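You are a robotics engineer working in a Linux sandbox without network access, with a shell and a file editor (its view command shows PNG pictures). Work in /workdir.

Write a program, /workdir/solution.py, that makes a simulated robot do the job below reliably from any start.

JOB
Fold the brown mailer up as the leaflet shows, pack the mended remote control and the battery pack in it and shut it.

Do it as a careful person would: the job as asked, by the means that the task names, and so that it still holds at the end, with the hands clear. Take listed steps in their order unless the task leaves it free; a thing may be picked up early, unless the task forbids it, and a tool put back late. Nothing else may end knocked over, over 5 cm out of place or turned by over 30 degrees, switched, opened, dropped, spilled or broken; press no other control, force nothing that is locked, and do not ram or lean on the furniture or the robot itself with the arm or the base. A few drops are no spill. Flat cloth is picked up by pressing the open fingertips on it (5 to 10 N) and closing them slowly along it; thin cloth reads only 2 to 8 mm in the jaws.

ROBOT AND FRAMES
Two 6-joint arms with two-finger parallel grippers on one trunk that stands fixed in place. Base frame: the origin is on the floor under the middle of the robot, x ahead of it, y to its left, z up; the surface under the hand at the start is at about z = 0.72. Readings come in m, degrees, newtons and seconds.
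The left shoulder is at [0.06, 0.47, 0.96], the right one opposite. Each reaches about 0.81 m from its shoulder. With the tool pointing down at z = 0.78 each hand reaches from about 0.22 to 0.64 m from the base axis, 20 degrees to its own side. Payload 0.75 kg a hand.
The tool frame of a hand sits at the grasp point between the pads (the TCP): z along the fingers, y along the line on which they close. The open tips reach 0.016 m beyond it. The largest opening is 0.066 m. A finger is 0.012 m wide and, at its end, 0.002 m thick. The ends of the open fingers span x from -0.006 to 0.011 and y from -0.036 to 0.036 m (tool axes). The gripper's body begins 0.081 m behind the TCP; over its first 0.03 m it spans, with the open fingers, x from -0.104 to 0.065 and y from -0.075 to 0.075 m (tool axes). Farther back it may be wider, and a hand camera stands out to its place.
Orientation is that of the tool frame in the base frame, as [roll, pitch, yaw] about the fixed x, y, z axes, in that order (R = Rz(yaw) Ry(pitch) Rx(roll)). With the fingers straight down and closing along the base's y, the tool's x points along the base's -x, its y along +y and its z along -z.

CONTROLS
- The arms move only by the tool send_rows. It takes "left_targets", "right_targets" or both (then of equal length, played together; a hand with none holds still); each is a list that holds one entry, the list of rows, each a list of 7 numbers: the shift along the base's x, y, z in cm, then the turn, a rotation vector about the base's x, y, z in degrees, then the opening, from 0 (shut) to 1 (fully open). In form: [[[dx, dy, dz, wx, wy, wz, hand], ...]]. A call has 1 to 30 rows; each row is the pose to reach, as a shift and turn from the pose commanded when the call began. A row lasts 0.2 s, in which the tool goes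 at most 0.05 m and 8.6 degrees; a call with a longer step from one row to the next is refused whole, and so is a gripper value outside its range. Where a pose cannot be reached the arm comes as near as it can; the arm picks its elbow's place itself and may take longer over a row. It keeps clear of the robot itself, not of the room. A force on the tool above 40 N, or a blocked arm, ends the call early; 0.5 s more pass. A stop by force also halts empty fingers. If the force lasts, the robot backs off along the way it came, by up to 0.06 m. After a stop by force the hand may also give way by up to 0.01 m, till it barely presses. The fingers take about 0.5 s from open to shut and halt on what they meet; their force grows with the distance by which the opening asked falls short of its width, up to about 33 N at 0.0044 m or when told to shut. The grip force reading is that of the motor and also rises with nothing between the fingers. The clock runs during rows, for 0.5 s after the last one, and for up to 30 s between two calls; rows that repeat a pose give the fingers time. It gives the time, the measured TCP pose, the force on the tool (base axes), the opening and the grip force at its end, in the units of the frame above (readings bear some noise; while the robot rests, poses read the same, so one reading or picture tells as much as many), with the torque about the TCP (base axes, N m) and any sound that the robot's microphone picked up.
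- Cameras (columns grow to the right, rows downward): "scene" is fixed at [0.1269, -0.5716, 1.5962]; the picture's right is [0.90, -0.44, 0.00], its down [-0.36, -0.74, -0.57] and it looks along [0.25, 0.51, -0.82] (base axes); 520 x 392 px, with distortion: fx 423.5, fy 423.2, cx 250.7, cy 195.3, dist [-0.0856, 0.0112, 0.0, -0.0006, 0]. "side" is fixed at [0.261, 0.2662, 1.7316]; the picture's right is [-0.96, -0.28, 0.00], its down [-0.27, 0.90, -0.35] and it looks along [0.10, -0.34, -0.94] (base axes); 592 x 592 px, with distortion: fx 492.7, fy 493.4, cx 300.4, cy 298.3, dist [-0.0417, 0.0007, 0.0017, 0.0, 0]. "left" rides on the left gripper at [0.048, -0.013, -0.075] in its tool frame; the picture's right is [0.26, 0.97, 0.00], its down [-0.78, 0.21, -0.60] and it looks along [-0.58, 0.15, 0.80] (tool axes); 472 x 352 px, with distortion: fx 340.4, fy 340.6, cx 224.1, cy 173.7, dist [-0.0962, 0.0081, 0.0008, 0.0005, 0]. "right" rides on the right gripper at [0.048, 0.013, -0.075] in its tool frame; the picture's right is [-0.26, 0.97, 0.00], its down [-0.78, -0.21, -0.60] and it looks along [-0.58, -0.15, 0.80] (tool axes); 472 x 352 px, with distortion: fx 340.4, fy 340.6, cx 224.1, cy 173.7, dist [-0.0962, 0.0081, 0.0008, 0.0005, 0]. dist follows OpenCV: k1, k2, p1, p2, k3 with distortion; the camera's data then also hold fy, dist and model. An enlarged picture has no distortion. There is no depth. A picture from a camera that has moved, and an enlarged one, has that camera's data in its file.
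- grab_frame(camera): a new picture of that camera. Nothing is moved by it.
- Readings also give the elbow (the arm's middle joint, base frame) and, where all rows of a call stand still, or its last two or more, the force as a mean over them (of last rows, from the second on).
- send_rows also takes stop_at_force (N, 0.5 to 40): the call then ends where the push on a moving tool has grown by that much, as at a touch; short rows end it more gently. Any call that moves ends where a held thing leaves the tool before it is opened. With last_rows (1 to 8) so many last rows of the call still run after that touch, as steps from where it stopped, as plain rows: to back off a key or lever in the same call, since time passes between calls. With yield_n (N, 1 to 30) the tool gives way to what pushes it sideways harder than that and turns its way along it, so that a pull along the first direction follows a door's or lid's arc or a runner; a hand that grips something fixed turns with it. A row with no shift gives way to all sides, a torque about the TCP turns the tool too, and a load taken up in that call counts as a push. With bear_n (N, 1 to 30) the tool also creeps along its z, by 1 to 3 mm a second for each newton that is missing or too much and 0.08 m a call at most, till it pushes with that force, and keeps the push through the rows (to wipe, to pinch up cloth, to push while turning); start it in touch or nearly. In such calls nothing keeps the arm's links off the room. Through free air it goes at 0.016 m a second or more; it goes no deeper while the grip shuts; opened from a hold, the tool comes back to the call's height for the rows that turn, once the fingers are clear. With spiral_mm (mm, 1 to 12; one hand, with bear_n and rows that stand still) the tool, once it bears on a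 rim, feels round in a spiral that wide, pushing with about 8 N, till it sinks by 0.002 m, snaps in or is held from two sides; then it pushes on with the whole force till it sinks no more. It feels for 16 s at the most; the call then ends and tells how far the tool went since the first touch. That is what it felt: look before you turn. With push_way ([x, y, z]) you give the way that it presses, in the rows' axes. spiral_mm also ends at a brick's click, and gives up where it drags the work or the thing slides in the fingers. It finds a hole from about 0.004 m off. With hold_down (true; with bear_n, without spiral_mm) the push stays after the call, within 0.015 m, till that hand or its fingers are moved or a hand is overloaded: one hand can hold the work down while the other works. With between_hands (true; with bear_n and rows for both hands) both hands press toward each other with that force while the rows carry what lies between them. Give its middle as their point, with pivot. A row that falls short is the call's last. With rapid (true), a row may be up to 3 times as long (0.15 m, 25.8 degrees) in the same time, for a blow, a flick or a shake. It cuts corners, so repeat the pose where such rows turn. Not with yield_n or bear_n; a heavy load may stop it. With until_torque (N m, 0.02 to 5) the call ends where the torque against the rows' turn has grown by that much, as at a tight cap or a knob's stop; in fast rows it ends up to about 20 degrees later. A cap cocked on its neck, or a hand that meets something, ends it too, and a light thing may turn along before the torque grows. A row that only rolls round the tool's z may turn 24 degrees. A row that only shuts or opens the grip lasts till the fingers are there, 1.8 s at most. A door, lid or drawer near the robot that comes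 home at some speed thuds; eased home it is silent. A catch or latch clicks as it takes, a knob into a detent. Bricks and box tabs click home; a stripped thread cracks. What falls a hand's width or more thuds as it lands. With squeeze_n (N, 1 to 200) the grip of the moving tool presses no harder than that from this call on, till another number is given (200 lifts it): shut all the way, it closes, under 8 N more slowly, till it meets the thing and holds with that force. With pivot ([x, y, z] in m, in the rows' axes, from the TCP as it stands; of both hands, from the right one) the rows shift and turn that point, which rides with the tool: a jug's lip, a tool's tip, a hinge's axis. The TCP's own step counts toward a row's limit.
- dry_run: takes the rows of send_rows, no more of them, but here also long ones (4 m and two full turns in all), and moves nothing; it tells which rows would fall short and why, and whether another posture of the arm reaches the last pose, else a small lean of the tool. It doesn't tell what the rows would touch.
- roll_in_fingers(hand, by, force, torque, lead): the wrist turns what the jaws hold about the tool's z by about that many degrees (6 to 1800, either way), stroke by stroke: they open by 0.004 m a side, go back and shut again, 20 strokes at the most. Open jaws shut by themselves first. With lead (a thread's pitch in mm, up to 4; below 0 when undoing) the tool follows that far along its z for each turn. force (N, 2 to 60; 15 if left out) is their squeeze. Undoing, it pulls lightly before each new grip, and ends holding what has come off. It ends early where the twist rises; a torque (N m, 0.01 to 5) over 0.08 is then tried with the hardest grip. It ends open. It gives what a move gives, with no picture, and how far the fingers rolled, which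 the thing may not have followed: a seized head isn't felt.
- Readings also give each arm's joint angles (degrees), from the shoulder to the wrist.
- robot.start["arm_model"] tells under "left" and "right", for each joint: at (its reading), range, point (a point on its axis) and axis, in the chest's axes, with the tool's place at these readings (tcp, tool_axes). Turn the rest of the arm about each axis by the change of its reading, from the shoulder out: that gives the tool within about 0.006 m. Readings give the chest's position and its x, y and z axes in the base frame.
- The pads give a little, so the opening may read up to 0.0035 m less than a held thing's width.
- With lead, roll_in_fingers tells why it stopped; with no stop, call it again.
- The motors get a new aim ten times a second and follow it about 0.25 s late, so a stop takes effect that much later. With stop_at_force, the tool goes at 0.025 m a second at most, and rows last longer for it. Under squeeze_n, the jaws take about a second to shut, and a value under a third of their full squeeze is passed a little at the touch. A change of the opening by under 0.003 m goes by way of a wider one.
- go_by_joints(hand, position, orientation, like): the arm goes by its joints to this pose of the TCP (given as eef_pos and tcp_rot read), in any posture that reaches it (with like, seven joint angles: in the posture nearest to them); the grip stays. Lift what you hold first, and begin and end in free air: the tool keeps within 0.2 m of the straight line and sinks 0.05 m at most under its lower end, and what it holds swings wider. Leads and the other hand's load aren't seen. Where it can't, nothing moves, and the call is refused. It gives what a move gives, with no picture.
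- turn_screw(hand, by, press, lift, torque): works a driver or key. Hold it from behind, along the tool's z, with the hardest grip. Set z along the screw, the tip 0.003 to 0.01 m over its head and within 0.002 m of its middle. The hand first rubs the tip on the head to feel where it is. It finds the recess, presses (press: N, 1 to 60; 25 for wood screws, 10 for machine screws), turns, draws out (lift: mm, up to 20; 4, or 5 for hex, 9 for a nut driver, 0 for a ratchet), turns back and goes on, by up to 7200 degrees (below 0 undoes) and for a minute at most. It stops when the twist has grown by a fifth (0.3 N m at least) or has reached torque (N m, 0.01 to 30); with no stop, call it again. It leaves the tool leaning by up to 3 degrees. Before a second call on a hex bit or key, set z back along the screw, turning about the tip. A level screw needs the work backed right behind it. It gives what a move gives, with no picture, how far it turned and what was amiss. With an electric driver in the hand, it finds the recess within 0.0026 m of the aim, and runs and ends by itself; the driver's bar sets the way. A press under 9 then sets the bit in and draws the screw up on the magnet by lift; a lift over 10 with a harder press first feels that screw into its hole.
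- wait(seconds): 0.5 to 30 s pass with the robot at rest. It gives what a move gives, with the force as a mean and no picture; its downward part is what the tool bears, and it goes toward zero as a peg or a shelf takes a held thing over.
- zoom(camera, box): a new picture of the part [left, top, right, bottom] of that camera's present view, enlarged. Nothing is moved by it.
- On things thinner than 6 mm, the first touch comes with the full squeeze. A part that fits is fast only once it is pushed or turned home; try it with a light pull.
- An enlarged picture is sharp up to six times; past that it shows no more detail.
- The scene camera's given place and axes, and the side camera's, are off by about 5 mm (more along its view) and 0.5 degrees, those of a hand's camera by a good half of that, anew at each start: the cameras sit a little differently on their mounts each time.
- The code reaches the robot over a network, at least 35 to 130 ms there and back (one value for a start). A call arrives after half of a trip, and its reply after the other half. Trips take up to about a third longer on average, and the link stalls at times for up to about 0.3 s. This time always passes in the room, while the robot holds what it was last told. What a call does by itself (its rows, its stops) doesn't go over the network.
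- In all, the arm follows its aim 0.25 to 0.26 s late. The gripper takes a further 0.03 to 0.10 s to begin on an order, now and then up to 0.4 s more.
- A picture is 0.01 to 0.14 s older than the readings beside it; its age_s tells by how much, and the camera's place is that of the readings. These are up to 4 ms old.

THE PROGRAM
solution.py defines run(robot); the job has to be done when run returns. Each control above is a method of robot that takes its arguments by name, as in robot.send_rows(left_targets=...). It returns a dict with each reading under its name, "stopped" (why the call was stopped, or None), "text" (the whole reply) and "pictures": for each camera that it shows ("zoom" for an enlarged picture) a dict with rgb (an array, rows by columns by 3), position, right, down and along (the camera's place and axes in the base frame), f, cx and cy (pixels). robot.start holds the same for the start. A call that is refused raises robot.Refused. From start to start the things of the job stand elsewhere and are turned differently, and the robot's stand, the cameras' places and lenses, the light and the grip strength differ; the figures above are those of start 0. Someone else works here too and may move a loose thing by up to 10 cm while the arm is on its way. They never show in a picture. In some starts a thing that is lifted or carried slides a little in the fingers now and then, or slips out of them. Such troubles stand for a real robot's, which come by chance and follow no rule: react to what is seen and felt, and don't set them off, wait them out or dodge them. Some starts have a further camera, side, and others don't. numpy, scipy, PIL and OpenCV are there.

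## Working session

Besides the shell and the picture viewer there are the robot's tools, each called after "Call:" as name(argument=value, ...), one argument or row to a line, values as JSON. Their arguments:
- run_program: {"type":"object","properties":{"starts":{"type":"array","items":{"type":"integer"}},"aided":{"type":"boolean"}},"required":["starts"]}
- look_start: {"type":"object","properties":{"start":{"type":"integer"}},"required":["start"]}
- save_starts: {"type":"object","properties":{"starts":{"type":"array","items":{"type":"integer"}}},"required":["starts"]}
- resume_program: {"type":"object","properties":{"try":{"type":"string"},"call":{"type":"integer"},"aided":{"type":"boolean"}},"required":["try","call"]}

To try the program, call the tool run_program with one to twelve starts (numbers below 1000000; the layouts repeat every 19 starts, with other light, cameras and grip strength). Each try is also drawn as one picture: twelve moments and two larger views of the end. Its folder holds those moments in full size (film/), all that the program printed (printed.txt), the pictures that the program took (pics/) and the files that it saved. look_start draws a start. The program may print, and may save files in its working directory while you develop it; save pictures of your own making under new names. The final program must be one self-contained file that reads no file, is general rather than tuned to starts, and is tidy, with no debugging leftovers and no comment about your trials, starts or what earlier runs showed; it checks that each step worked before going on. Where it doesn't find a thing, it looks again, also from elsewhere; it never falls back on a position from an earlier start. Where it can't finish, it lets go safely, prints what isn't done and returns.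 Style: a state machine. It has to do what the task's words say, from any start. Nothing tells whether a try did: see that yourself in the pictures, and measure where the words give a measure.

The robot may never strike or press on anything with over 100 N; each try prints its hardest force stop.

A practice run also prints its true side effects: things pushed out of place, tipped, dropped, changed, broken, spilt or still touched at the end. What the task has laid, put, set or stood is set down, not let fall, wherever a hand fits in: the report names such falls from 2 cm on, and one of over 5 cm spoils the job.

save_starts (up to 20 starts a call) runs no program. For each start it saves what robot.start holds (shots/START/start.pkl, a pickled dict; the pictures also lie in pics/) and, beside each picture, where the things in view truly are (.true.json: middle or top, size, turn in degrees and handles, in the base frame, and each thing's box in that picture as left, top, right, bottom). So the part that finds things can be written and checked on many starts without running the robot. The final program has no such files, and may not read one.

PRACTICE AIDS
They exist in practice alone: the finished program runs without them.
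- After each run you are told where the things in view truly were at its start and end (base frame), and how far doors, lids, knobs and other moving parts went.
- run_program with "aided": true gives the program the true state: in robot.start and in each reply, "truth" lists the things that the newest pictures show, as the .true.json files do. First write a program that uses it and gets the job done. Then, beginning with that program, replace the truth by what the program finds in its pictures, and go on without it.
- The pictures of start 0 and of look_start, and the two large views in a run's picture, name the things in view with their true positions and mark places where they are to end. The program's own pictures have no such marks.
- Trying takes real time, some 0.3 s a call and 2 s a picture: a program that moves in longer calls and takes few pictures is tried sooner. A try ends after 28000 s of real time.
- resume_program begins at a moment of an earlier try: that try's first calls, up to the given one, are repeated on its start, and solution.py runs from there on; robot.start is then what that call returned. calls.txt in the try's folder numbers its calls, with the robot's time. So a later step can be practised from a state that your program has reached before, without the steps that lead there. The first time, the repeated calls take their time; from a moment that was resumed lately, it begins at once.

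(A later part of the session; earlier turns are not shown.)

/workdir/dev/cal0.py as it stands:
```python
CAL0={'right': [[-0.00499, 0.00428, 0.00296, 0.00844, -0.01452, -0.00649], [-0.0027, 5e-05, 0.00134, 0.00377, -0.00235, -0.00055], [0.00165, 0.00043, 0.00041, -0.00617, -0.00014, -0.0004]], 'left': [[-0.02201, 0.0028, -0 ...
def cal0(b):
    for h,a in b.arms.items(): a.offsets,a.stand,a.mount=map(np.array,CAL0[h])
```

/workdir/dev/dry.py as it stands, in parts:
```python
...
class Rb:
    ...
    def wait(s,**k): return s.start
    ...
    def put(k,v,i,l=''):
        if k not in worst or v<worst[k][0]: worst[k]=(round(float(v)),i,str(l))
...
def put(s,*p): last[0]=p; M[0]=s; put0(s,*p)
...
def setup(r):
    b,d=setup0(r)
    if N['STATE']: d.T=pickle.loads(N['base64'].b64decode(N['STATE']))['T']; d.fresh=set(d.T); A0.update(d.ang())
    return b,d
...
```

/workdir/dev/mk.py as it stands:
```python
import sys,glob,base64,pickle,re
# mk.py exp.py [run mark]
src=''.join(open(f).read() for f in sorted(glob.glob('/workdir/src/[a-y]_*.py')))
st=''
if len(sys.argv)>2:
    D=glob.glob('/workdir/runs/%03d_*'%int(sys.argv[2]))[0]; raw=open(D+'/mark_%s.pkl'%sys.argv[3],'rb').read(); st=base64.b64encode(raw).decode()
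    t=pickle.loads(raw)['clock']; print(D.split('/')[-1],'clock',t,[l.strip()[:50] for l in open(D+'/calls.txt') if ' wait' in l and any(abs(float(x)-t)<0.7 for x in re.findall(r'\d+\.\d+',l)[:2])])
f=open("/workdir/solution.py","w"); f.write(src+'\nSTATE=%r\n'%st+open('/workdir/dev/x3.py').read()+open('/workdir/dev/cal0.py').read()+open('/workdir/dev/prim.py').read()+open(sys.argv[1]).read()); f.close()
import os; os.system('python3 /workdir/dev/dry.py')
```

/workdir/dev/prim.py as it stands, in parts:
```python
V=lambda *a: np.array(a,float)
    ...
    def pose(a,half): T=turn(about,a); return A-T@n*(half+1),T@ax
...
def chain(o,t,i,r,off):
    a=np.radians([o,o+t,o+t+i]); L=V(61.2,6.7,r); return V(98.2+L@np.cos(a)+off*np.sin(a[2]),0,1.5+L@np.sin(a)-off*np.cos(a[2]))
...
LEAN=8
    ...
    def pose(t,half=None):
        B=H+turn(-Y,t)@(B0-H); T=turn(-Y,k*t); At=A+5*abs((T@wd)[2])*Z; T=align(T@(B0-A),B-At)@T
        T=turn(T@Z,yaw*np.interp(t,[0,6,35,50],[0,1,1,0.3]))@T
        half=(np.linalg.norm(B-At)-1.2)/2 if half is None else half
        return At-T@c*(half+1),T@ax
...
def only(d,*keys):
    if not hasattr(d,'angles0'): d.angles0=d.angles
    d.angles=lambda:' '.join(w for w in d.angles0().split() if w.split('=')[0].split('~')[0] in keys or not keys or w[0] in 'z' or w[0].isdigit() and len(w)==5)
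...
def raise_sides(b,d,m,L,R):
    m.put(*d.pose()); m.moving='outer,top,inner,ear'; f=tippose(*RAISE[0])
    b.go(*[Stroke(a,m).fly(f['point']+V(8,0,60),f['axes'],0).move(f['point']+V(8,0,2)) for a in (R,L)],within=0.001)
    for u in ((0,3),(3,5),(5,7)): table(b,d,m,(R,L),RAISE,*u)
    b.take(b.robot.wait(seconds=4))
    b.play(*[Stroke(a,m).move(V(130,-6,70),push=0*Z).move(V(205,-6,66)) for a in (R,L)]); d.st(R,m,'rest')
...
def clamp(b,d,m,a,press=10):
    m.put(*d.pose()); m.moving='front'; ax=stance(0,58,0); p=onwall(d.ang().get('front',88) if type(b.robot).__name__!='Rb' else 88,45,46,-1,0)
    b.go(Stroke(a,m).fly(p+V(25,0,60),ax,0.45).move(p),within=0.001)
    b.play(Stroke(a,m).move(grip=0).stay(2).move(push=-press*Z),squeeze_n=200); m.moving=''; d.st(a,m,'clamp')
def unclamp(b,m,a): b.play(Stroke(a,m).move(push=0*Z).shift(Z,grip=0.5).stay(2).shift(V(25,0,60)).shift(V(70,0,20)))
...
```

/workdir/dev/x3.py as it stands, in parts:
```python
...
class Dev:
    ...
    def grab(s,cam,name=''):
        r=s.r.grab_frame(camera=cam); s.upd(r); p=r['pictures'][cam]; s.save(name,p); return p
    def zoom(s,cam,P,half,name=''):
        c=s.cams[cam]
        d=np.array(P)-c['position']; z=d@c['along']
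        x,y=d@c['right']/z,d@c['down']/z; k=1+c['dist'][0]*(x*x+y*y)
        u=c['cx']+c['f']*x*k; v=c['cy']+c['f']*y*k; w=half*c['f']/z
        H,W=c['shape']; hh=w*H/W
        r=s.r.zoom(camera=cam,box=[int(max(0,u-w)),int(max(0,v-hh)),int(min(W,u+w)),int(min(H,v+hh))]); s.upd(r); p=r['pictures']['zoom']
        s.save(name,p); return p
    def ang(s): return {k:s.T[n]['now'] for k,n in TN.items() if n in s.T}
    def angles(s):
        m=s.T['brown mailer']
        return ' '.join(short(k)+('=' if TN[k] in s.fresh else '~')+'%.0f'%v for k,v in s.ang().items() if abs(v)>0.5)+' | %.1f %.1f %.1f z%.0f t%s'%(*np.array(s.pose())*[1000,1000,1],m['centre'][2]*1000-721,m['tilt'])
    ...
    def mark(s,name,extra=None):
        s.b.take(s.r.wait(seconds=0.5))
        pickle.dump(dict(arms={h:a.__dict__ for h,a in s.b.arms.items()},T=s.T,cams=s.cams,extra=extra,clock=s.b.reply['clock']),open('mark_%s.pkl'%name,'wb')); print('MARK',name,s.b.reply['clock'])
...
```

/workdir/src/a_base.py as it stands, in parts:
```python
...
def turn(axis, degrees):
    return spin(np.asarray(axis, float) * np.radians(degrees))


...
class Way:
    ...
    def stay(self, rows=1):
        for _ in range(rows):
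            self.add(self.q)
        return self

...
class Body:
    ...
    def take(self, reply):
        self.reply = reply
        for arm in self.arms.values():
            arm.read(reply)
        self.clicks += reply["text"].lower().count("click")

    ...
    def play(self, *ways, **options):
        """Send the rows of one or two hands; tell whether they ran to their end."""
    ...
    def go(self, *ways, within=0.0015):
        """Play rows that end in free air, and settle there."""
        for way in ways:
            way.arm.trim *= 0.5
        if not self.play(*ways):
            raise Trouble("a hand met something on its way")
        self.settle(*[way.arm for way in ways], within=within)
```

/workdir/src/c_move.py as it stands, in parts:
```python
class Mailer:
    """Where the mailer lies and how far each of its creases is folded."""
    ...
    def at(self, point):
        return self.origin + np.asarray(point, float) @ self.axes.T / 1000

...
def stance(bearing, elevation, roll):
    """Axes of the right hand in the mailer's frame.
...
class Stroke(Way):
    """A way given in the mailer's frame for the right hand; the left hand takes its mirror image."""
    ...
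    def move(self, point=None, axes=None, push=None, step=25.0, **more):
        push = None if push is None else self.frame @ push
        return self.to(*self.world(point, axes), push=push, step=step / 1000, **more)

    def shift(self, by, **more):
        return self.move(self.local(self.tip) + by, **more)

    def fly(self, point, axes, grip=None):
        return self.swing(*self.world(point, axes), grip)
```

View /workdir/runs/068_start0/film.png

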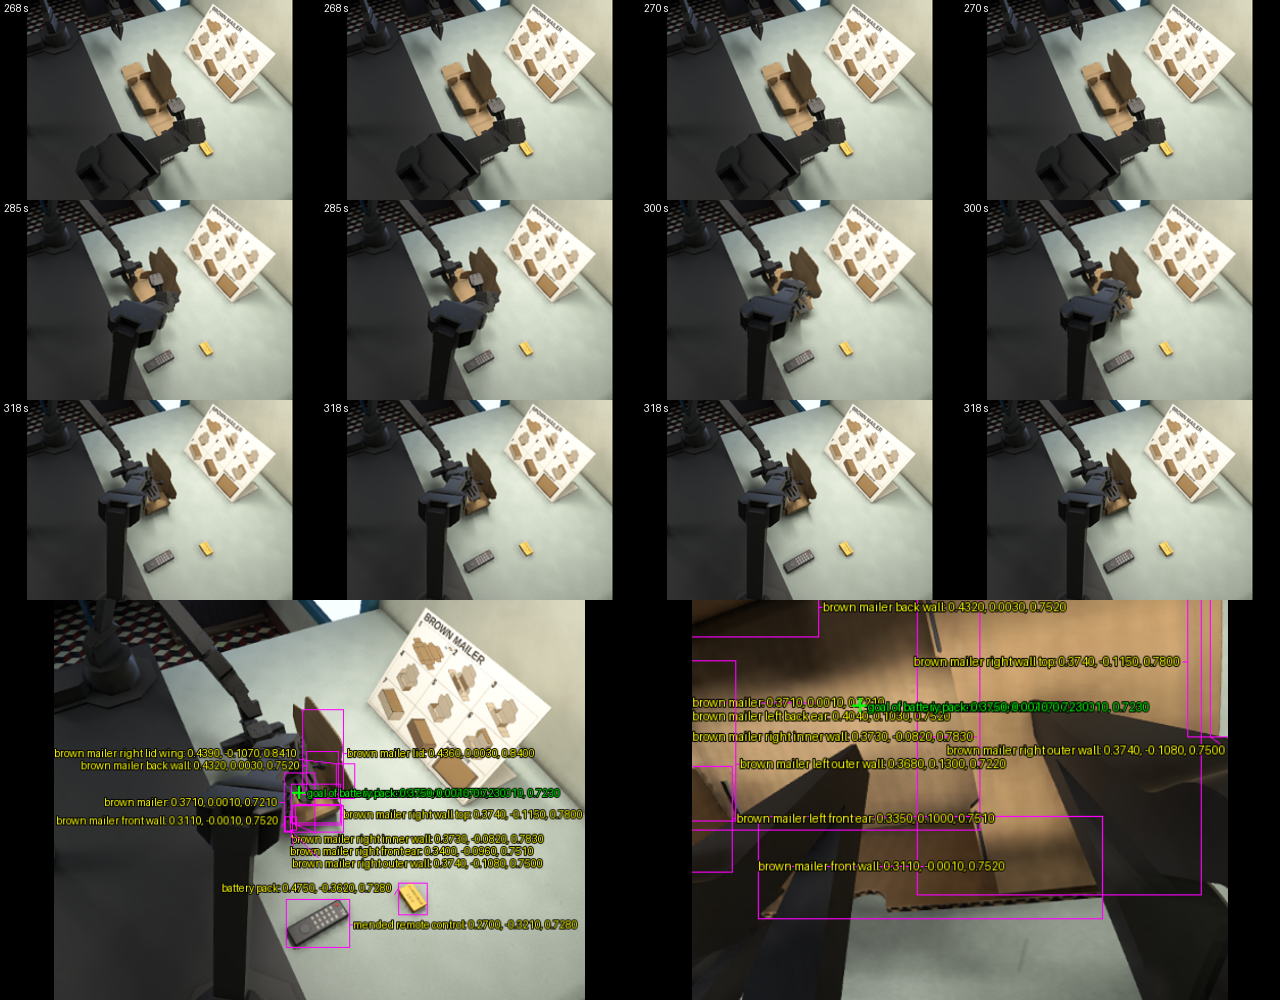

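```bash
cd /workdir && cat src/a_base.py src/b_model.py src/c_move.py dev/x3.py
```

```text
import re

import numpy as np
import cv2
from scipy.spatial.transform import Rotation

TABLE = 0.72
HANDS = ("left", "right")
X, Y, Z = np.eye(3)


class Trouble(Exception):
    """A step did not work out."""


# ---------------------------------------------------------------- geometry

def unit(v):
    v = np.asarray(v, float)
    return v / np.linalg.norm(v)


def spin(vector):
    """Rotation matrix of a rotation vector in radians."""
    return cv2.Rodrigues(np.asarray(vector, float))[0]


def turn(axis, degrees):
    return spin(np.asarray(axis, float) * np.radians(degrees))


def log_turn(R):
    return Rotation.from_matrix(R).as_rotvec()


def tool_axes(along, closing):
    """Tool frame with the fingers along one direction, closing along another."""
    z = unit(along)
    y = unit(closing - z * np.dot(closing, z))
    return np.column_stack([np.cross(y, z), y, z])


def rot_z(a):
    c, s = np.cos(a), np.sin(a)
    return np.array([[c, -s, 0], [s, c, 0], [0, 0, 1.0]])


def rot_y(a):
    c, s = np.cos(a), np.sin(a)
    return np.array([[c, 0, s], [0, 1.0, 0], [-s, 0, c]])


def wrap(a):
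    return (a + np.pi) % (2 * np.pi) - np.pi


DOWN = tool_axes(-Z, Y)


# ---------------------------------------------------------------- the arms

UPPER_ARM = np.array([0.05955, 0.0, 0.3])
FOREARM, HAND_LENGTH = 0.3, 0.1997
TIP = np.array([0.0025, 0.0, 0.016])        # middle of the fingertips, from the TCP
FULL_OPENING = 0.066
JOINT_LOW = np.radians([-175, -104, 2, -175, -105, -175])
JOINT_HIGH = np.radians([175, 70, 178, 175, 126, 175])
STIFFNESS = np.array([80.0, 280.0, 160.0, 25.0, 60.0, 10.0])        # N m per radian
SAG = np.radians([0, 0.125, 0.115, 0.85, 0.5, 0])                    # per N m of weight
SLACK = np.radians([0.28, 0.17, 0.42, 0.17, 0.15, 0.35])             # friction band
SLACK_PER_LOAD = np.radians([0, 0.062, 0, 0, 0, 0])


class Arm:
    """One arm: its kinematics, their calibration and its friction."""

    def __init__(self, name, reply):
        self.name = name
        self.side = 1 if name == "left" else -1
        self.signs = np.array([-1, 1, 1, -1, 1, -1]) if name == "left" else np.ones(6)
        self.shoulder = np.array([0.06, 0.47 * self.side, 0.96])
        self.offsets, self.stand, self.mount = np.zeros((3, 6))
        self.leaning = np.zeros(6)      # which way each joint last moved
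        self.trim = np.zeros(6)         # correction learnt from the readings
        self.push = np.zeros(3)
        self.grip = 1.0
        self.lost = True                # the commanded pose is known only roughly
        self.read(reply)
        self.goal = self.q.copy()
        self.aim = self.chain(self.q)[:2]

    def read(self, reply):
        name = self.name
        rough = np.radians(reply[name + "_joint angles"])[[0, 1, 3, 4, 5, 6]] * self.signs
        self.tcp = np.array(reply[name + "_eef_pos"], float)
        self.axes = Rotation.from_euler("xyz", reply[name + "_tcp_rot"], degrees=True).as_matrix()
        fine = self.solve(self.tcp, self.axes, rough)
        self.q = fine if fine is not None and np.abs(fine - rough).max() < 0.02 else rough
        self.opening = reply[name + "_opening"]
        self.force = np.array(reply[name + "_wrist_force"], float)

    def chain(self, q):
        """TCP, tool axes, and a point and the axis of each joint."""
        waist = rot_z(q[0])
        upper = waist @ rot_y(q[1])
        fore = upper @ rot_y(q[2])
        rolled = fore @ rot_z(q[3])
        R = rolled @ rot_y(q[4]) @ rot_z(q[5])
        elbow = self.shoulder + upper @ UPPER_ARM
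        wrist = elbow + fore[:, 2] * FOREARM
        points = np.array([self.shoulder, self.shoulder, elbow, wrist, wrist, wrist])
        axes = np.array([Z, waist[:, 1], waist[:, 1], fore[:, 2], rolled[:, 1], R[:, 2]])
        return wrist + R[:, 2] * HAND_LENGTH, R, points, axes

    def solve(self, tcp, R, near=None):
        """Joint angles for a TCP pose, or None where it is out of reach."""
        w = tcp - R[:, 2] * HAND_LENGTH - self.shoulder
        upper, kink = np.linalg.norm(UPPER_ARM), np.arctan2(UPPER_ARM[0], UPPER_ARM[2])
        c = (w @ w - upper ** 2 - FOREARM ** 2) / (2 * upper * FOREARM)
        if abs(c) > 1:
            return None
        bend = np.arccos(c)
        lift = np.arctan2(np.hypot(w[0], w[1]), w[2]) - np.arctan2(FOREARM * np.sin(bend), upper + FOREARM * c)
        waist = np.arctan2(w[1], w[0])
        M = (rot_z(waist) @ rot_y(lift + bend)).T @ R
        q = np.array([waist, lift - kink, bend + kink, np.arctan2(M[1, 2], M[0, 2]),
                      np.arccos(np.clip(M[2, 2], -1, 1)), np.arctan2(M[2, 1], -M[2, 0])])
        if near is not None:
            other = np.r_[q[:3], wrap(q[3] + np.pi), -q[4], wrap(q[5] + np.pi)]
            if np.abs(other - near).sum() < np.abs(q - near).sum():
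                return other
        return q

    def pose(self, q=None):
        """True place of the fingertips and true tool axes."""
        tcp, R = self.chain((self.q if q is None else q) + self.offsets)[:2]
        tilt = spin(self.stand[3:])
        return self.shoulder + self.stand[:3] + tilt @ (tcp + R @ TIP - self.shoulder), tilt @ R

    def joints_for(self, tip, R):
        """Readings at which the fingertips truly have this pose, or None."""
        tilt = spin(self.stand[3:]).T
        q = self.solve(self.shoulder + tilt @ (tip - R @ TIP - self.shoulder - self.stand[:3]), tilt @ R)
        return None if q is None else q - self.offsets

    def room(self, tip, R):
        """Degrees left to the nearest joint limit or to the stretched wrist."""
        q = self.joints_for(tip, R)
        if q is None:
            return -90.0
        return np.degrees(min((q - JOINT_LOW).min(), (JOINT_HIGH - q).min(), q[4] - 0.1, q[2] - 0.35))

    def weight(self, q):
        """Torque of the arm's own weight on each joint."""
        _, R, points, axes = self.chain(q)
        elbow, wrist = points[2], points[3]
        torque = np.zeros(6)
        for mass, centre, n in ((0.97, 0.3 * self.shoulder + 0.7 * elbow, 2), (0.85, 0.6 * elbow + 0.4 * wrist, 3),
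                                (0.45, 0.25 * elbow + 0.75 * wrist, 4), (0.72, wrist + R @ [-0.01, 0, 0.1], 6)):
            arm = centre - points[:n]
            torque[:n] += 9.81 * mass * (arm[:, 0] * axes[:n, 1] - arm[:, 1] * axes[:n, 0])
        return torque

    def jacobian(self, q):
        tcp, R, points, axes = self.chain(q)
        return np.cross(axes, tcp + R @ TIP - points).T

    def command(self, q, push):
        """TCP pose to ask for, so that the arm comes to rest at q and pushes with this force."""
        load, effort = self.weight(q), self.jacobian(q).T @ push
        self.leaning = np.clip(self.leaning + (q - self.goal) / np.radians(0.15), -1, 1)
        self.goal, self.push = q, push
        self.slack = SLACK + SLACK_PER_LOAD * np.abs(load - effort)
        return self.chain(q - SAG * load + self.slack * self.leaning + self.trim + effort / STIFFNESS)[:2]

    def miss(self):
        """Where the fingertips are, from where they were to go."""
        return self.pose()[0] - self.pose(self.goal)[0]

    def correct(self):
        """Trim the command by what the joints fell short."""
        short = self.goal - self.q
        wrong = np.abs(short) > np.radians([0.07, 0.07, 0.08, 0.25, 0.2, 0.5])
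        back = wrong & (short * self.leaning < 0)
        self.leaning = np.where(back, np.sign(short), self.leaning)
        self.trim += np.where(wrong, short, 0) - 0.6 * back * self.slack * np.sign(short)
        self.trim = np.clip(self.trim, -0.025, 0.025)


class Way:
    """Rows for one hand, built piece by piece from where it was last sent."""

    def __init__(self, arm):
        self.arm = arm
        self.q, self.grip, self.push = arm.goal, arm.grip, arm.push
        self.tip, self.R = arm.pose(arm.goal)
        self.rows = []

    def add(self, q):
        if q is None or (q < JOINT_LOW).any() or (q > JOINT_HIGH).any() or np.abs(q - self.q).max() > 1.0:
            raise Trouble("the %s arm cannot reach there" % self.arm.name)
        (first, before), (last, after) = self.arm.chain(self.q)[:2], self.arm.chain(q)[:2]
        n = int(max(np.linalg.norm(last - first) / 0.09, np.linalg.norm(log_turn(after @ before.T)) / 0.33)) + 1
        self.rows += [(self.q + (q - self.q) * (k + 1) / n, self.grip, self.push) for k in range(n)]
        self.q = q

    def to(self, tip=None, R=None, grip=None, push=None, step=0.025, degrees=6.0):
        """Go straight to a pose of the fingertips."""
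        tip = self.tip if tip is None else np.asarray(tip, float)
        R = self.R if R is None else R
        start, end = self.push, self.push if push is None else np.asarray(push, float)
        self.grip = self.grip if grip is None else grip
        about = log_turn(R @ self.R.T)
        n = int(max(np.linalg.norm(tip - self.tip) / step, np.degrees(np.linalg.norm(about)) / degrees) + 0.999) or 1
        for s in np.arange(1, n + 1) / n:
            self.push = start + (end - start) * s
            self.add(self.arm.joints_for(self.tip + (tip - self.tip) * s, spin(about * s) @ self.R))
        self.tip, self.R = tip, R
        return self

    def by(self, shift, **more):
        return self.to(self.tip + shift, **more)

    def stay(self, rows=1):
        for _ in range(rows):
            self.add(self.q)
        return self

    def swing(self, tip, R, grip=None):
        """Go to a pose through free air, the fingertips straight, the wrist by its joints."""
        tip = np.asarray(tip, float)
        first, last = self.q, self.arm.joints_for(tip, R)
        if last is None:
            raise Trouble("the %s arm cannot reach there" % self.arm.name)
        self.grip = self.grip if grip is None else grip
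        n = int(max(np.linalg.norm(tip - self.tip) / 0.06, np.abs(last - first).max() / 0.24) + 2)
        for s in np.arange(1, n + 1) / n:
            s = 0.5 * s + 0.25 * (1 - np.cos(np.pi * s))
            q = first + (last - first) * s
            for _ in range(3):
                error = self.tip + (tip - self.tip) * s - self.arm.pose(q)[0]
                q[:3] += np.linalg.lstsq(self.arm.jacobian(q)[:, :3], error, rcond=1e-2)[0]
            self.add(q)
        self.tip, self.R = tip, R
        return self


class Body:
    """Both arms, and the calls that move them."""

    def __init__(self, robot):
        self.robot = robot
        self.arms = {name: Arm(name, robot.start) for name in HANDS}
        self.left, self.right = self.arms["left"], self.arms["right"]
        self.reply = robot.start
        self.clicks = 0

    def take(self, reply):
        self.reply = reply
        for arm in self.arms.values():
            arm.read(reply)
        self.clicks += reply["text"].lower().count("click")

    def steer(self, arm, tcp, R):
        """Command a pose outright, so that the commanded pose is known exactly afterwards."""
        like = np.insert(np.degrees(arm.goal * arm.signs), 2, 0.0)
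        self.take(self.robot.go_by_joints(hand=arm.name, position=tcp.tolist(), like=like.tolist(),
                                          orientation=Rotation.from_matrix(R).as_euler("xyz", degrees=True).tolist()))
        arm.aim, arm.lost = (tcp, R), False

    def place(self, arm, tip, R):
        """Go to a pose of the fingertips by the joints."""
        self.steer(arm, *arm.command(arm.joints_for(np.asarray(tip, float), R), np.zeros(3)))

    def send(self, ways, first, **options):
        """Send up to 30 rows in one call; tell how many of them ran."""
        targets, aims, long_rows = {}, {}, False
        for way in ways:
            arm, rows = way.arm, []
            before = arm.aim
            for q, grip, push in way.rows[first:first + 30]:
                tcp, R = arm.command(q, push)
                rows.append([*((tcp - arm.aim[0]) * 100), *np.degrees(log_turn(R @ arm.aim[1].T)), grip])
                long_rows |= np.linalg.norm(tcp - before[0]) > 0.049
                long_rows |= np.linalg.norm(log_turn(R @ before[1].T)) > 0.148
                before, arm.grip = (tcp, R), grip
            targets[arm.name + "_targets"] = [np.array(rows).tolist()]
            aims[arm] = before
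        if long_rows:
            targets["rapid"] = True
        self.take(self.robot.send_rows(**targets, **options))
        stop = self.reply["stopped"] or ""
        for arm, aim in aims.items():
            arm.aim = aim
        if not stop and "out of reach" not in self.reply["text"]:
            return len(rows)
        print("stopped:", stop or "out of reach")
        row = re.search(r"row (\d+)", stop)
        done = int(row.group(1)) if row else len(rows)
        harmless = "left the tool" in stop or not stop
        for way in ways:
            arm = way.arm
            q, arm.grip, push = way.rows[first + done - 1]
            self.steer(arm, *(arm.command(q, push) if harmless else arm.command(arm.q, np.zeros(3))))
        return done if harmless else 0

    def play(self, *ways, **options):
        """Send the rows of one or two hands; tell whether they ran to their end."""
        count, first = max(len(way.rows) for way in ways), 0
        for way in ways:
            way.stay(count - len(way.rows))
        while first < count:
            done = self.send(ways, first, **options)
            if not done:
                return False
            first += done
        return True

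    def settle(self, *arms, within=0.001, tries=3):
        """Bring hands that stand in free air closely to where they were sent."""
        for _ in range(tries):
            off = [arm for arm in arms if np.linalg.norm(arm.miss()) > within]
            if not off:
                return
            for arm in off:
                arm.correct()
            self.play(*[Way(arm).stay() for arm in off])

    def go(self, *ways, within=0.0015):
        """Play rows that end in free air, and settle there."""
        for way in ways:
            way.arm.trim *= 0.5
        if not self.play(*ways):
            raise Trouble("a hand met something on its way")
        self.settle(*[way.arm for way in ways], within=within)


# ---------------------------------------------------------------- the mailer
# Millimetres in the mailer's frame: x to its right, y toward the lid, z up from the table.

CARD = 3.0
WALL_Y, EAR_X, SIDE_X, TOP_X, INNER_X, RIM_X = 59.0, 95.0, 98.2, 159.4, 166.1, 224.5
LID_Y, WING_X, FLAP_Y = 120.0, 87.0, 234.0


def mirrored(half):
    return half + [(-x, y) for x, y in half[::-1]]


def mailer_panels():
    """Each panel's parent, a point of its crease, its outward direction and its outline when flat."""
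    panels = {
        "base": (None, None, None, mirrored([(SIDE_X, -WALL_Y), (SIDE_X, WALL_Y)])),
        "front": ("base", (0, -WALL_Y), -Y, mirrored(
            [(0.1, -109.5), (5.5, -111), (9.2, -114.5), (10.6, -120), (EAR_X, -120), (EAR_X, -WALL_Y)])),
        "back": ("base", (0, WALL_Y), Y, mirrored([(EAR_X, WALL_Y), (EAR_X, LID_Y)])),
< truncated lines 357-365 >
...   outer = [(SIDE_X, -60.5), (TOP_X, -60.5), (TOP_X, 60.5), (SIDE_X, 60.5)]
    top = [(TOP_X, -56.5), (INNER_X, -56.5), (INNER_X, 56.5), (TOP_X, 56.5)]
    for s in (1, -1):
        for name, parent, x, outline in (
                ("front ear", "front", EAR_X, [(x, -y) for x, y in ear[::-1]]), ("back ear", "back", EAR_X, ear),
                ("wing", "lid", WING_X, wing), ("outer", "base", SIDE_X, outer),
                ("top", ("outer", s), TOP_X, top), ("inner", ("top", s), INNER_X, inner)):
            panels[name, s] = (parent, (s * x, 0), s * X, [(s * u, v) for u, v in outline[::s]])
    return panels


PANELS = mailer_panels()


def panel_frames(angles):
    """For each panel, the turn and shift that take it from the flat blank to where it is."""
    frames = {"base": (np.eye(3), np.zeros(3))}
    for name, (parent, point, outward, _) in PANELS.items():
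        if parent:
            R, t = frames[parent]
            bend, hinge = turn(np.cross(outward, Z), angles.get(name, 0.0)), np.array([*point, CARD / 2])
            frames[name] = (R @ bend, t + R @ (hinge - bend @ hinge))
    return frames


class Mailer:
    """Where the mailer lies and how far each of its creases is folded."""

    def __init__(self, x, y, yaw):
        self.put(x, y, yaw)
        self.angles = {}

    def put(self, x, y, yaw):
        self.origin, self.yaw, self.axes = np.array([x, y, TABLE]), yaw, turn(Z, yaw)

    def at(self, point):
        return self.origin + np.asarray(point, float) @ self.axes.T / 1000

    def within(self, point):
        return (np.asarray(point, float) - self.origin) @ self.axes * 1000


def stance(bearing, elevation, roll):
    """Axes of the right hand in the mailer's frame.

    The wrist lies at that bearing (0 to the right, 90 toward the lid) and elevation from the fingertips.
    With roll 0 the large camera is on top, with roll 90 toward the lid.
    """
    return turn(Z, bearing) @ turn(Y, -elevation) @ turn(X, -roll) @ tool_axes(-X, -Y)


class Stroke(Way):
    """A way given in the mailer's frame for the right hand; the left hand takes its mirror image."""

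    def __init__(self, arm, mailer):
        super().__init__(arm)
        self.mailer = mailer
        self.frame = mailer.axes @ np.diag([-arm.side, 1.0, 1.0])
        self.flip = np.diag([1.0, -arm.side, 1.0])

    def local(self, tip):
        return (tip - self.mailer.origin) @ self.frame * 1000

    def world(self, point, axes):
        tip = self.tip if point is None else self.mailer.origin + self.frame @ point / 1000
        return tip, self.R if axes is None else self.frame @ axes @ self.flip

    def move(self, point=None, axes=None, push=None, step=25.0, **more):
        push = None if push is None else self.frame @ push
        return self.to(*self.world(point, axes), push=push, step=step / 1000, **more)

    def shift(self, by, **more):
        return self.move(self.local(self.tip) + by, **more)

    def fly(self, point, axes, grip=None):
        return self.swing(*self.world(point, axes), grip)

import pickle, time, base64
from PIL import Image
np.set_printoptions(precision=1,suppress=True,linewidth=170)
TN={'front':'front wall','back':'back wall','lid':'lid','flap':'tuck flap'}
for s_,n_ in ((1,'right'),(-1,'left')):
    for a_,b_ in (('front ear','front ear'),('back ear','back ear'),('wing','lid wing'),('outer','outer wall'),('top','wall top'),('inner','inner wall')): TN[a_,s_]=n_+' '+b_
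def short(n): return n if isinstance(n,str) else ('R' if n[1]>0 else 'L')+''.join(w[0] for w in n[0].split())
class Dev:
    def __init__(s,body):
        s.b=body; s.r=body.robot; s.T={}; s.fresh=set(); s.upd(s.r.start); s.k=0; s.cams={}; s.calls=0
        for k,p in s.r.start.get('pictures',{}).items(): s.cams[k]={a:v for a,v in p.items() if a!='rgb'}; s.cams[k]['shape']=p['rgb'].shape[:2]
        take=body.take
        def take2(reply):
            take(reply); s.upd(reply)
            for line in reply['text'].split('\n'):
                if any(w in line.lower() for w in ('click','thud','sound','crack','heard','short','reach')): print('   TEXT',line[:260])
        body.take=take2
    def upd(s,r):
        if r.get('truth'): s.fresh=set()
        for t in r.get('truth',[]) or []: n=t['name'].replace('brown mailer ',''); s.T[n]=t; s.fresh.add(n)
    def save(s,name,p):
        s.k+=1; name='v%02d_%s'%(s.k,name)
        Image.fromarray(p['rgb']).save(name+'.png')
        pickle.dump({'cam':{k:v for k,v in p.items() if k!='rgb'},'T':s.T,'fresh':s.fresh,'read':{k:v for k,v in s.b.reply.items() if k not in('pictures',)}},open(name+'.pkl','wb'))
    def grab(s,cam,name=''):
        r=s.r.grab_frame(camera=cam); s.upd(r); p=r['pictures'][cam]; s.save(name,p); return p
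    def zoom(s,cam,P,half,name=''):
        c=s.cams[cam]
        d=np.array(P)-c['position']; z=d@c['along']
        x,y=d@c['right']/z,d@c['down']/z; k=1+c['dist'][0]*(x*x+y*y)
        u=c['cx']+c['f']*x*k; v=c['cy']+c['f']*y*k; w=half*c['f']/z
        H,W=c['shape']; hh=w*H/W
        r=s.r.zoom(camera=cam,box=[int(max(0,u-w)),int(max(0,v-hh)),int(min(W,u+w)),int(min(H,v+hh))]); s.upd(r); p=r['pictures']['zoom']
        s.save(name,p); return p
    def ang(s): return {k:s.T[n]['now'] for k,n in TN.items() if n in s.T}
    def angles(s):
        m=s.T['brown mailer']
        return ' '.join(short(k)+('=' if TN[k] in s.fresh else '~')+'%.0f'%v for k,v in s.ang().items() if abs(v)>0.5)+' | %.1f %.1f %.1f z%.0f t%s'%(*np.array(s.pose())*[1000,1000,1],m['centre'][2]*1000-721,m['tilt'])
    def pose(s):
        F=panel_frames(s.ang()); A=[[0,0]]; B=[s.T['brown mailer']['centre'][:2]]
        for k,n in TN.items():
            if n not in s.fresh: continue
            par,pt,out,poly=PANELS[k]; q=par; ok=True
            while q!='base': ok&=TN[q] in s.fresh; q=PANELS[q][0]
            if not ok: continue
            p=np.array([*pt,1.5])
            if not isinstance(k,str) and k[0] not in('outer','top','inner'): continue
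            R,t=F[k]; A.append((R@p+t)[:2]/1000); B.append(s.T[n]['pivot'][:2])
            P=np.array(poly); c=np.r_[(P.min(0)+P.max(0))/2,1.5]
            if k in('front','back','lid') or k[0] in('outer','top'): A.append((R@c+t)[:2]/1000); B.append(s.T[n]['centre'][:2])
        A=np.array(A);B=np.array(B); a=A-A.mean(0); b=B-B.mean(0); y0=np.radians(s.T['brown mailer']['yaw'])
        yaw=np.arctan2((a[:,0]*b[:,1]-a[:,1]*b[:,0]).sum()+0.001*np.sin(y0),(a*b).sum()+0.001*np.cos(y0))
        o=B.mean(0)-rot_z(yaw)[:2,:2]@A.mean(0); return o[0],o[1],np.degrees(yaw)
    def st(s,arm,m,tag=''):
        F=m.axes@np.diag([-arm.side,1,1]); print(tag,arm.name[0],'tip',(arm.pose()[0]-m.origin)@F*1000,'miss',arm.miss()@F*1000,'F',arm.force@F,'op %.1f'%(arm.opening*1000),'|',s.angles())
    def mark(s,name,extra=None):
        s.b.take(s.r.wait(seconds=0.5))
        pickle.dump(dict(arms={h:a.__dict__ for h,a in s.b.arms.items()},T=s.T,cams=s.cams,extra=extra,clock=s.b.reply['clock']),open('mark_%s.pkl'%name,'wb')); print('MARK',name,s.b.reply['clock'])
def setup(robot):
    b=Body(robot); d=Dev(b); d.extra=None
    if STATE:
        S=pickle.loads(base64.b64decode(STATE))
        for h,a in b.arms.items(): a.lost=False; a.__dict__.update(S['arms'][h])
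        d.T=dict(S['T'],**d.T); d.cams=S['cams']; d.extra=S['extra']
    return b,d
def tipzoom(d,arm,name=''):
    r=d.r.zoom(camera=arm.name,box=[60,120,400,300]); d.upd(r); d.save(name,r['pictures']['zoom'])
```

```bash
cd /workdir
cat >> dev/prim.py <<'E'
DRY=lambda b:type(b.robot).__name__=='Rb'
PLOUGH=np.array([(222,9.3,0,0),(212,9.5,-2,1),(188,10.5,-2.5,1.3),(163,12,-2.5,1.5),(145,19,-3,1.8),(130,30,-3,1.7),(115,40,-3,1),(99.5,45,-3.5,0)],float)
def plough(b,d,m,a,el=38):
    m.put(*d.pose()); m.moving='outer,top,inner,ear'; ax=stance(-6,el,0); e=np.radians(el); off=V(5*np.sin(e),-6,-5*np.cos(e))
    p=V(PLOUGH[0,0],0,PLOUGH[0,1])+off; b.go(Stroke(a,m).fly(p+V(20,0,50),ax,0).move(p+V(8,0,0.5)),within=0.001)
    for rows in (PLOUGH[:3],PLOUGH[3:5],PLOUGH[5:]):
        w=Stroke(a,m)
        for x,z,Fx,Fz in rows: w.move(V(x,0,z)+off,push=V(Fx,0,Fz),step=9)
        b.play(w); d.st(a,m,'plough')
    b.take(b.robot.wait(seconds=5))
    b.play(Stroke(a,m).move(V(125,-6,40),push=0*Z).move(V(175,-6,45))); d.st(a,m,'rest')
def jaws(A,B,push,y=-6):
    u=V(B[0]-A[0],0,B[2]-A[2]); w=np.linalg.norm(u); el=np.degrees(np.arctan2(-u[0],u[2])); lean=np.interp(el,[35,65],[0,LEAN])
    return dict(point=(A+B)/2+y*Y,axes=turn(X,lean)@stance(0,el,-90),grip=min(w,66)/66,push=push)
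def curlpose(phi,r=30,Ax=100.2):
    t=min(np.interp(phi,[90,115,180,200],[0,25,82,92]),92) if phi<250 else np.interp(phi,[250,268],[92,80])
    return jaws(V(Ax,0,33),chain(90,t,phi-90-t,r,2),V(-2,0,0))
def curl(b,d,m,a):
    m.put(*d.pose()); f=curlpose(116); p=f['point']
    b.go(Stroke(a,m).fly(p+V(65,0,0),f['axes'],f['grip']),within=0.001)
    b.play(Stroke(a,m).move(p+V(30,0,0),push=-1.5*X,step=10).move(**f,step=8)); d.st(a,m,'A')
    for lo,hi in ((116,185),(185,235),(235,270)):
        w=Stroke(a,m)
        for phi in np.linspace(lo,hi,11)[1:]: w.move(**curlpose(phi))
        b.play(w); d.st(a,m,hi)
    b.play(Stroke(a,m).move(grip=0).stay(4),squeeze_n=10); d.st(a,m,'sq')
    for F in (10,22): b.play(Stroke(a,m).shift(-1*Z,push=-F*Z).stay(3)); d.st(a,m,F)
    b.play(Stroke(a,m).shift(-4*X+2*Z,grip=0.33,push=0*Z).stay(2),squeeze_n=200); d.st(a,m,'open')
    b.play(Stroke(a,m).shift(-6*X,grip=0.7).stay(2)); d.st(a,m,'wide'); A=d.ang(); s=-a.side
    return DRY(b) or A['inner',s]+A['top',s]>170
E
cat > dev/e42.py <<'E'
def run(robot):
    b,d=setup(robot); cal0(b); L,R=b.left,b.right; d.grab('side'); d.grab('scene'); print(d.angles()); m=Mailer(*d.pose()); a=d.ang()
    only(d,'front','back','Ro','Rt','Ri','Rfe','Rbe'); clamp(b,d,m,L)
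    plough(b,d,m,R)
    if (d.ang()['outer',1]>35 or DRY(b)) and curl(b,d,m,R):
        b.play(Stroke(R,m).move(push=0*Z).shift(V(0,0,50)).shift(V(30,0,30))); unclamp(b,m,L); only(d,'front','back','Lo','Lt','Li','Lfe','Lbe'); d.mark('i'); clamp(b,d,m,R)
        plough(b,d,m,L); curl(b,d,m,L)
        b.play(Stroke(L,m).move(push=0*Z).shift(V(0,0,50)).shift(V(60,0,30))); unclamp(b,m,R)
    d.zoom('side',m.at([0,0,30]),0.14); print(d.angles0(),b.clicks); d.mark('j')
E
python3 dev/mk.py dev/e42.py 063 g
```

```text
line [911, 896, 333] of 20 {'rtable': (-6, 13, 'd405')}
line [911, 901] of 10 {'r:Rw': (3, 7, 'cam')}
DRY FAIL Trouble('the right arm cannot reach there') [(911, "if (d.ang()['outer',1]>35 or DRY(b)) and curl(b,d,m,R):"), (900, 'for phi in np.linspace(lo,hi,11)[1:]: w.move(**curlpose(phi))')]
063_start0 clock 271.2 ['111 271.2 s wait']
```

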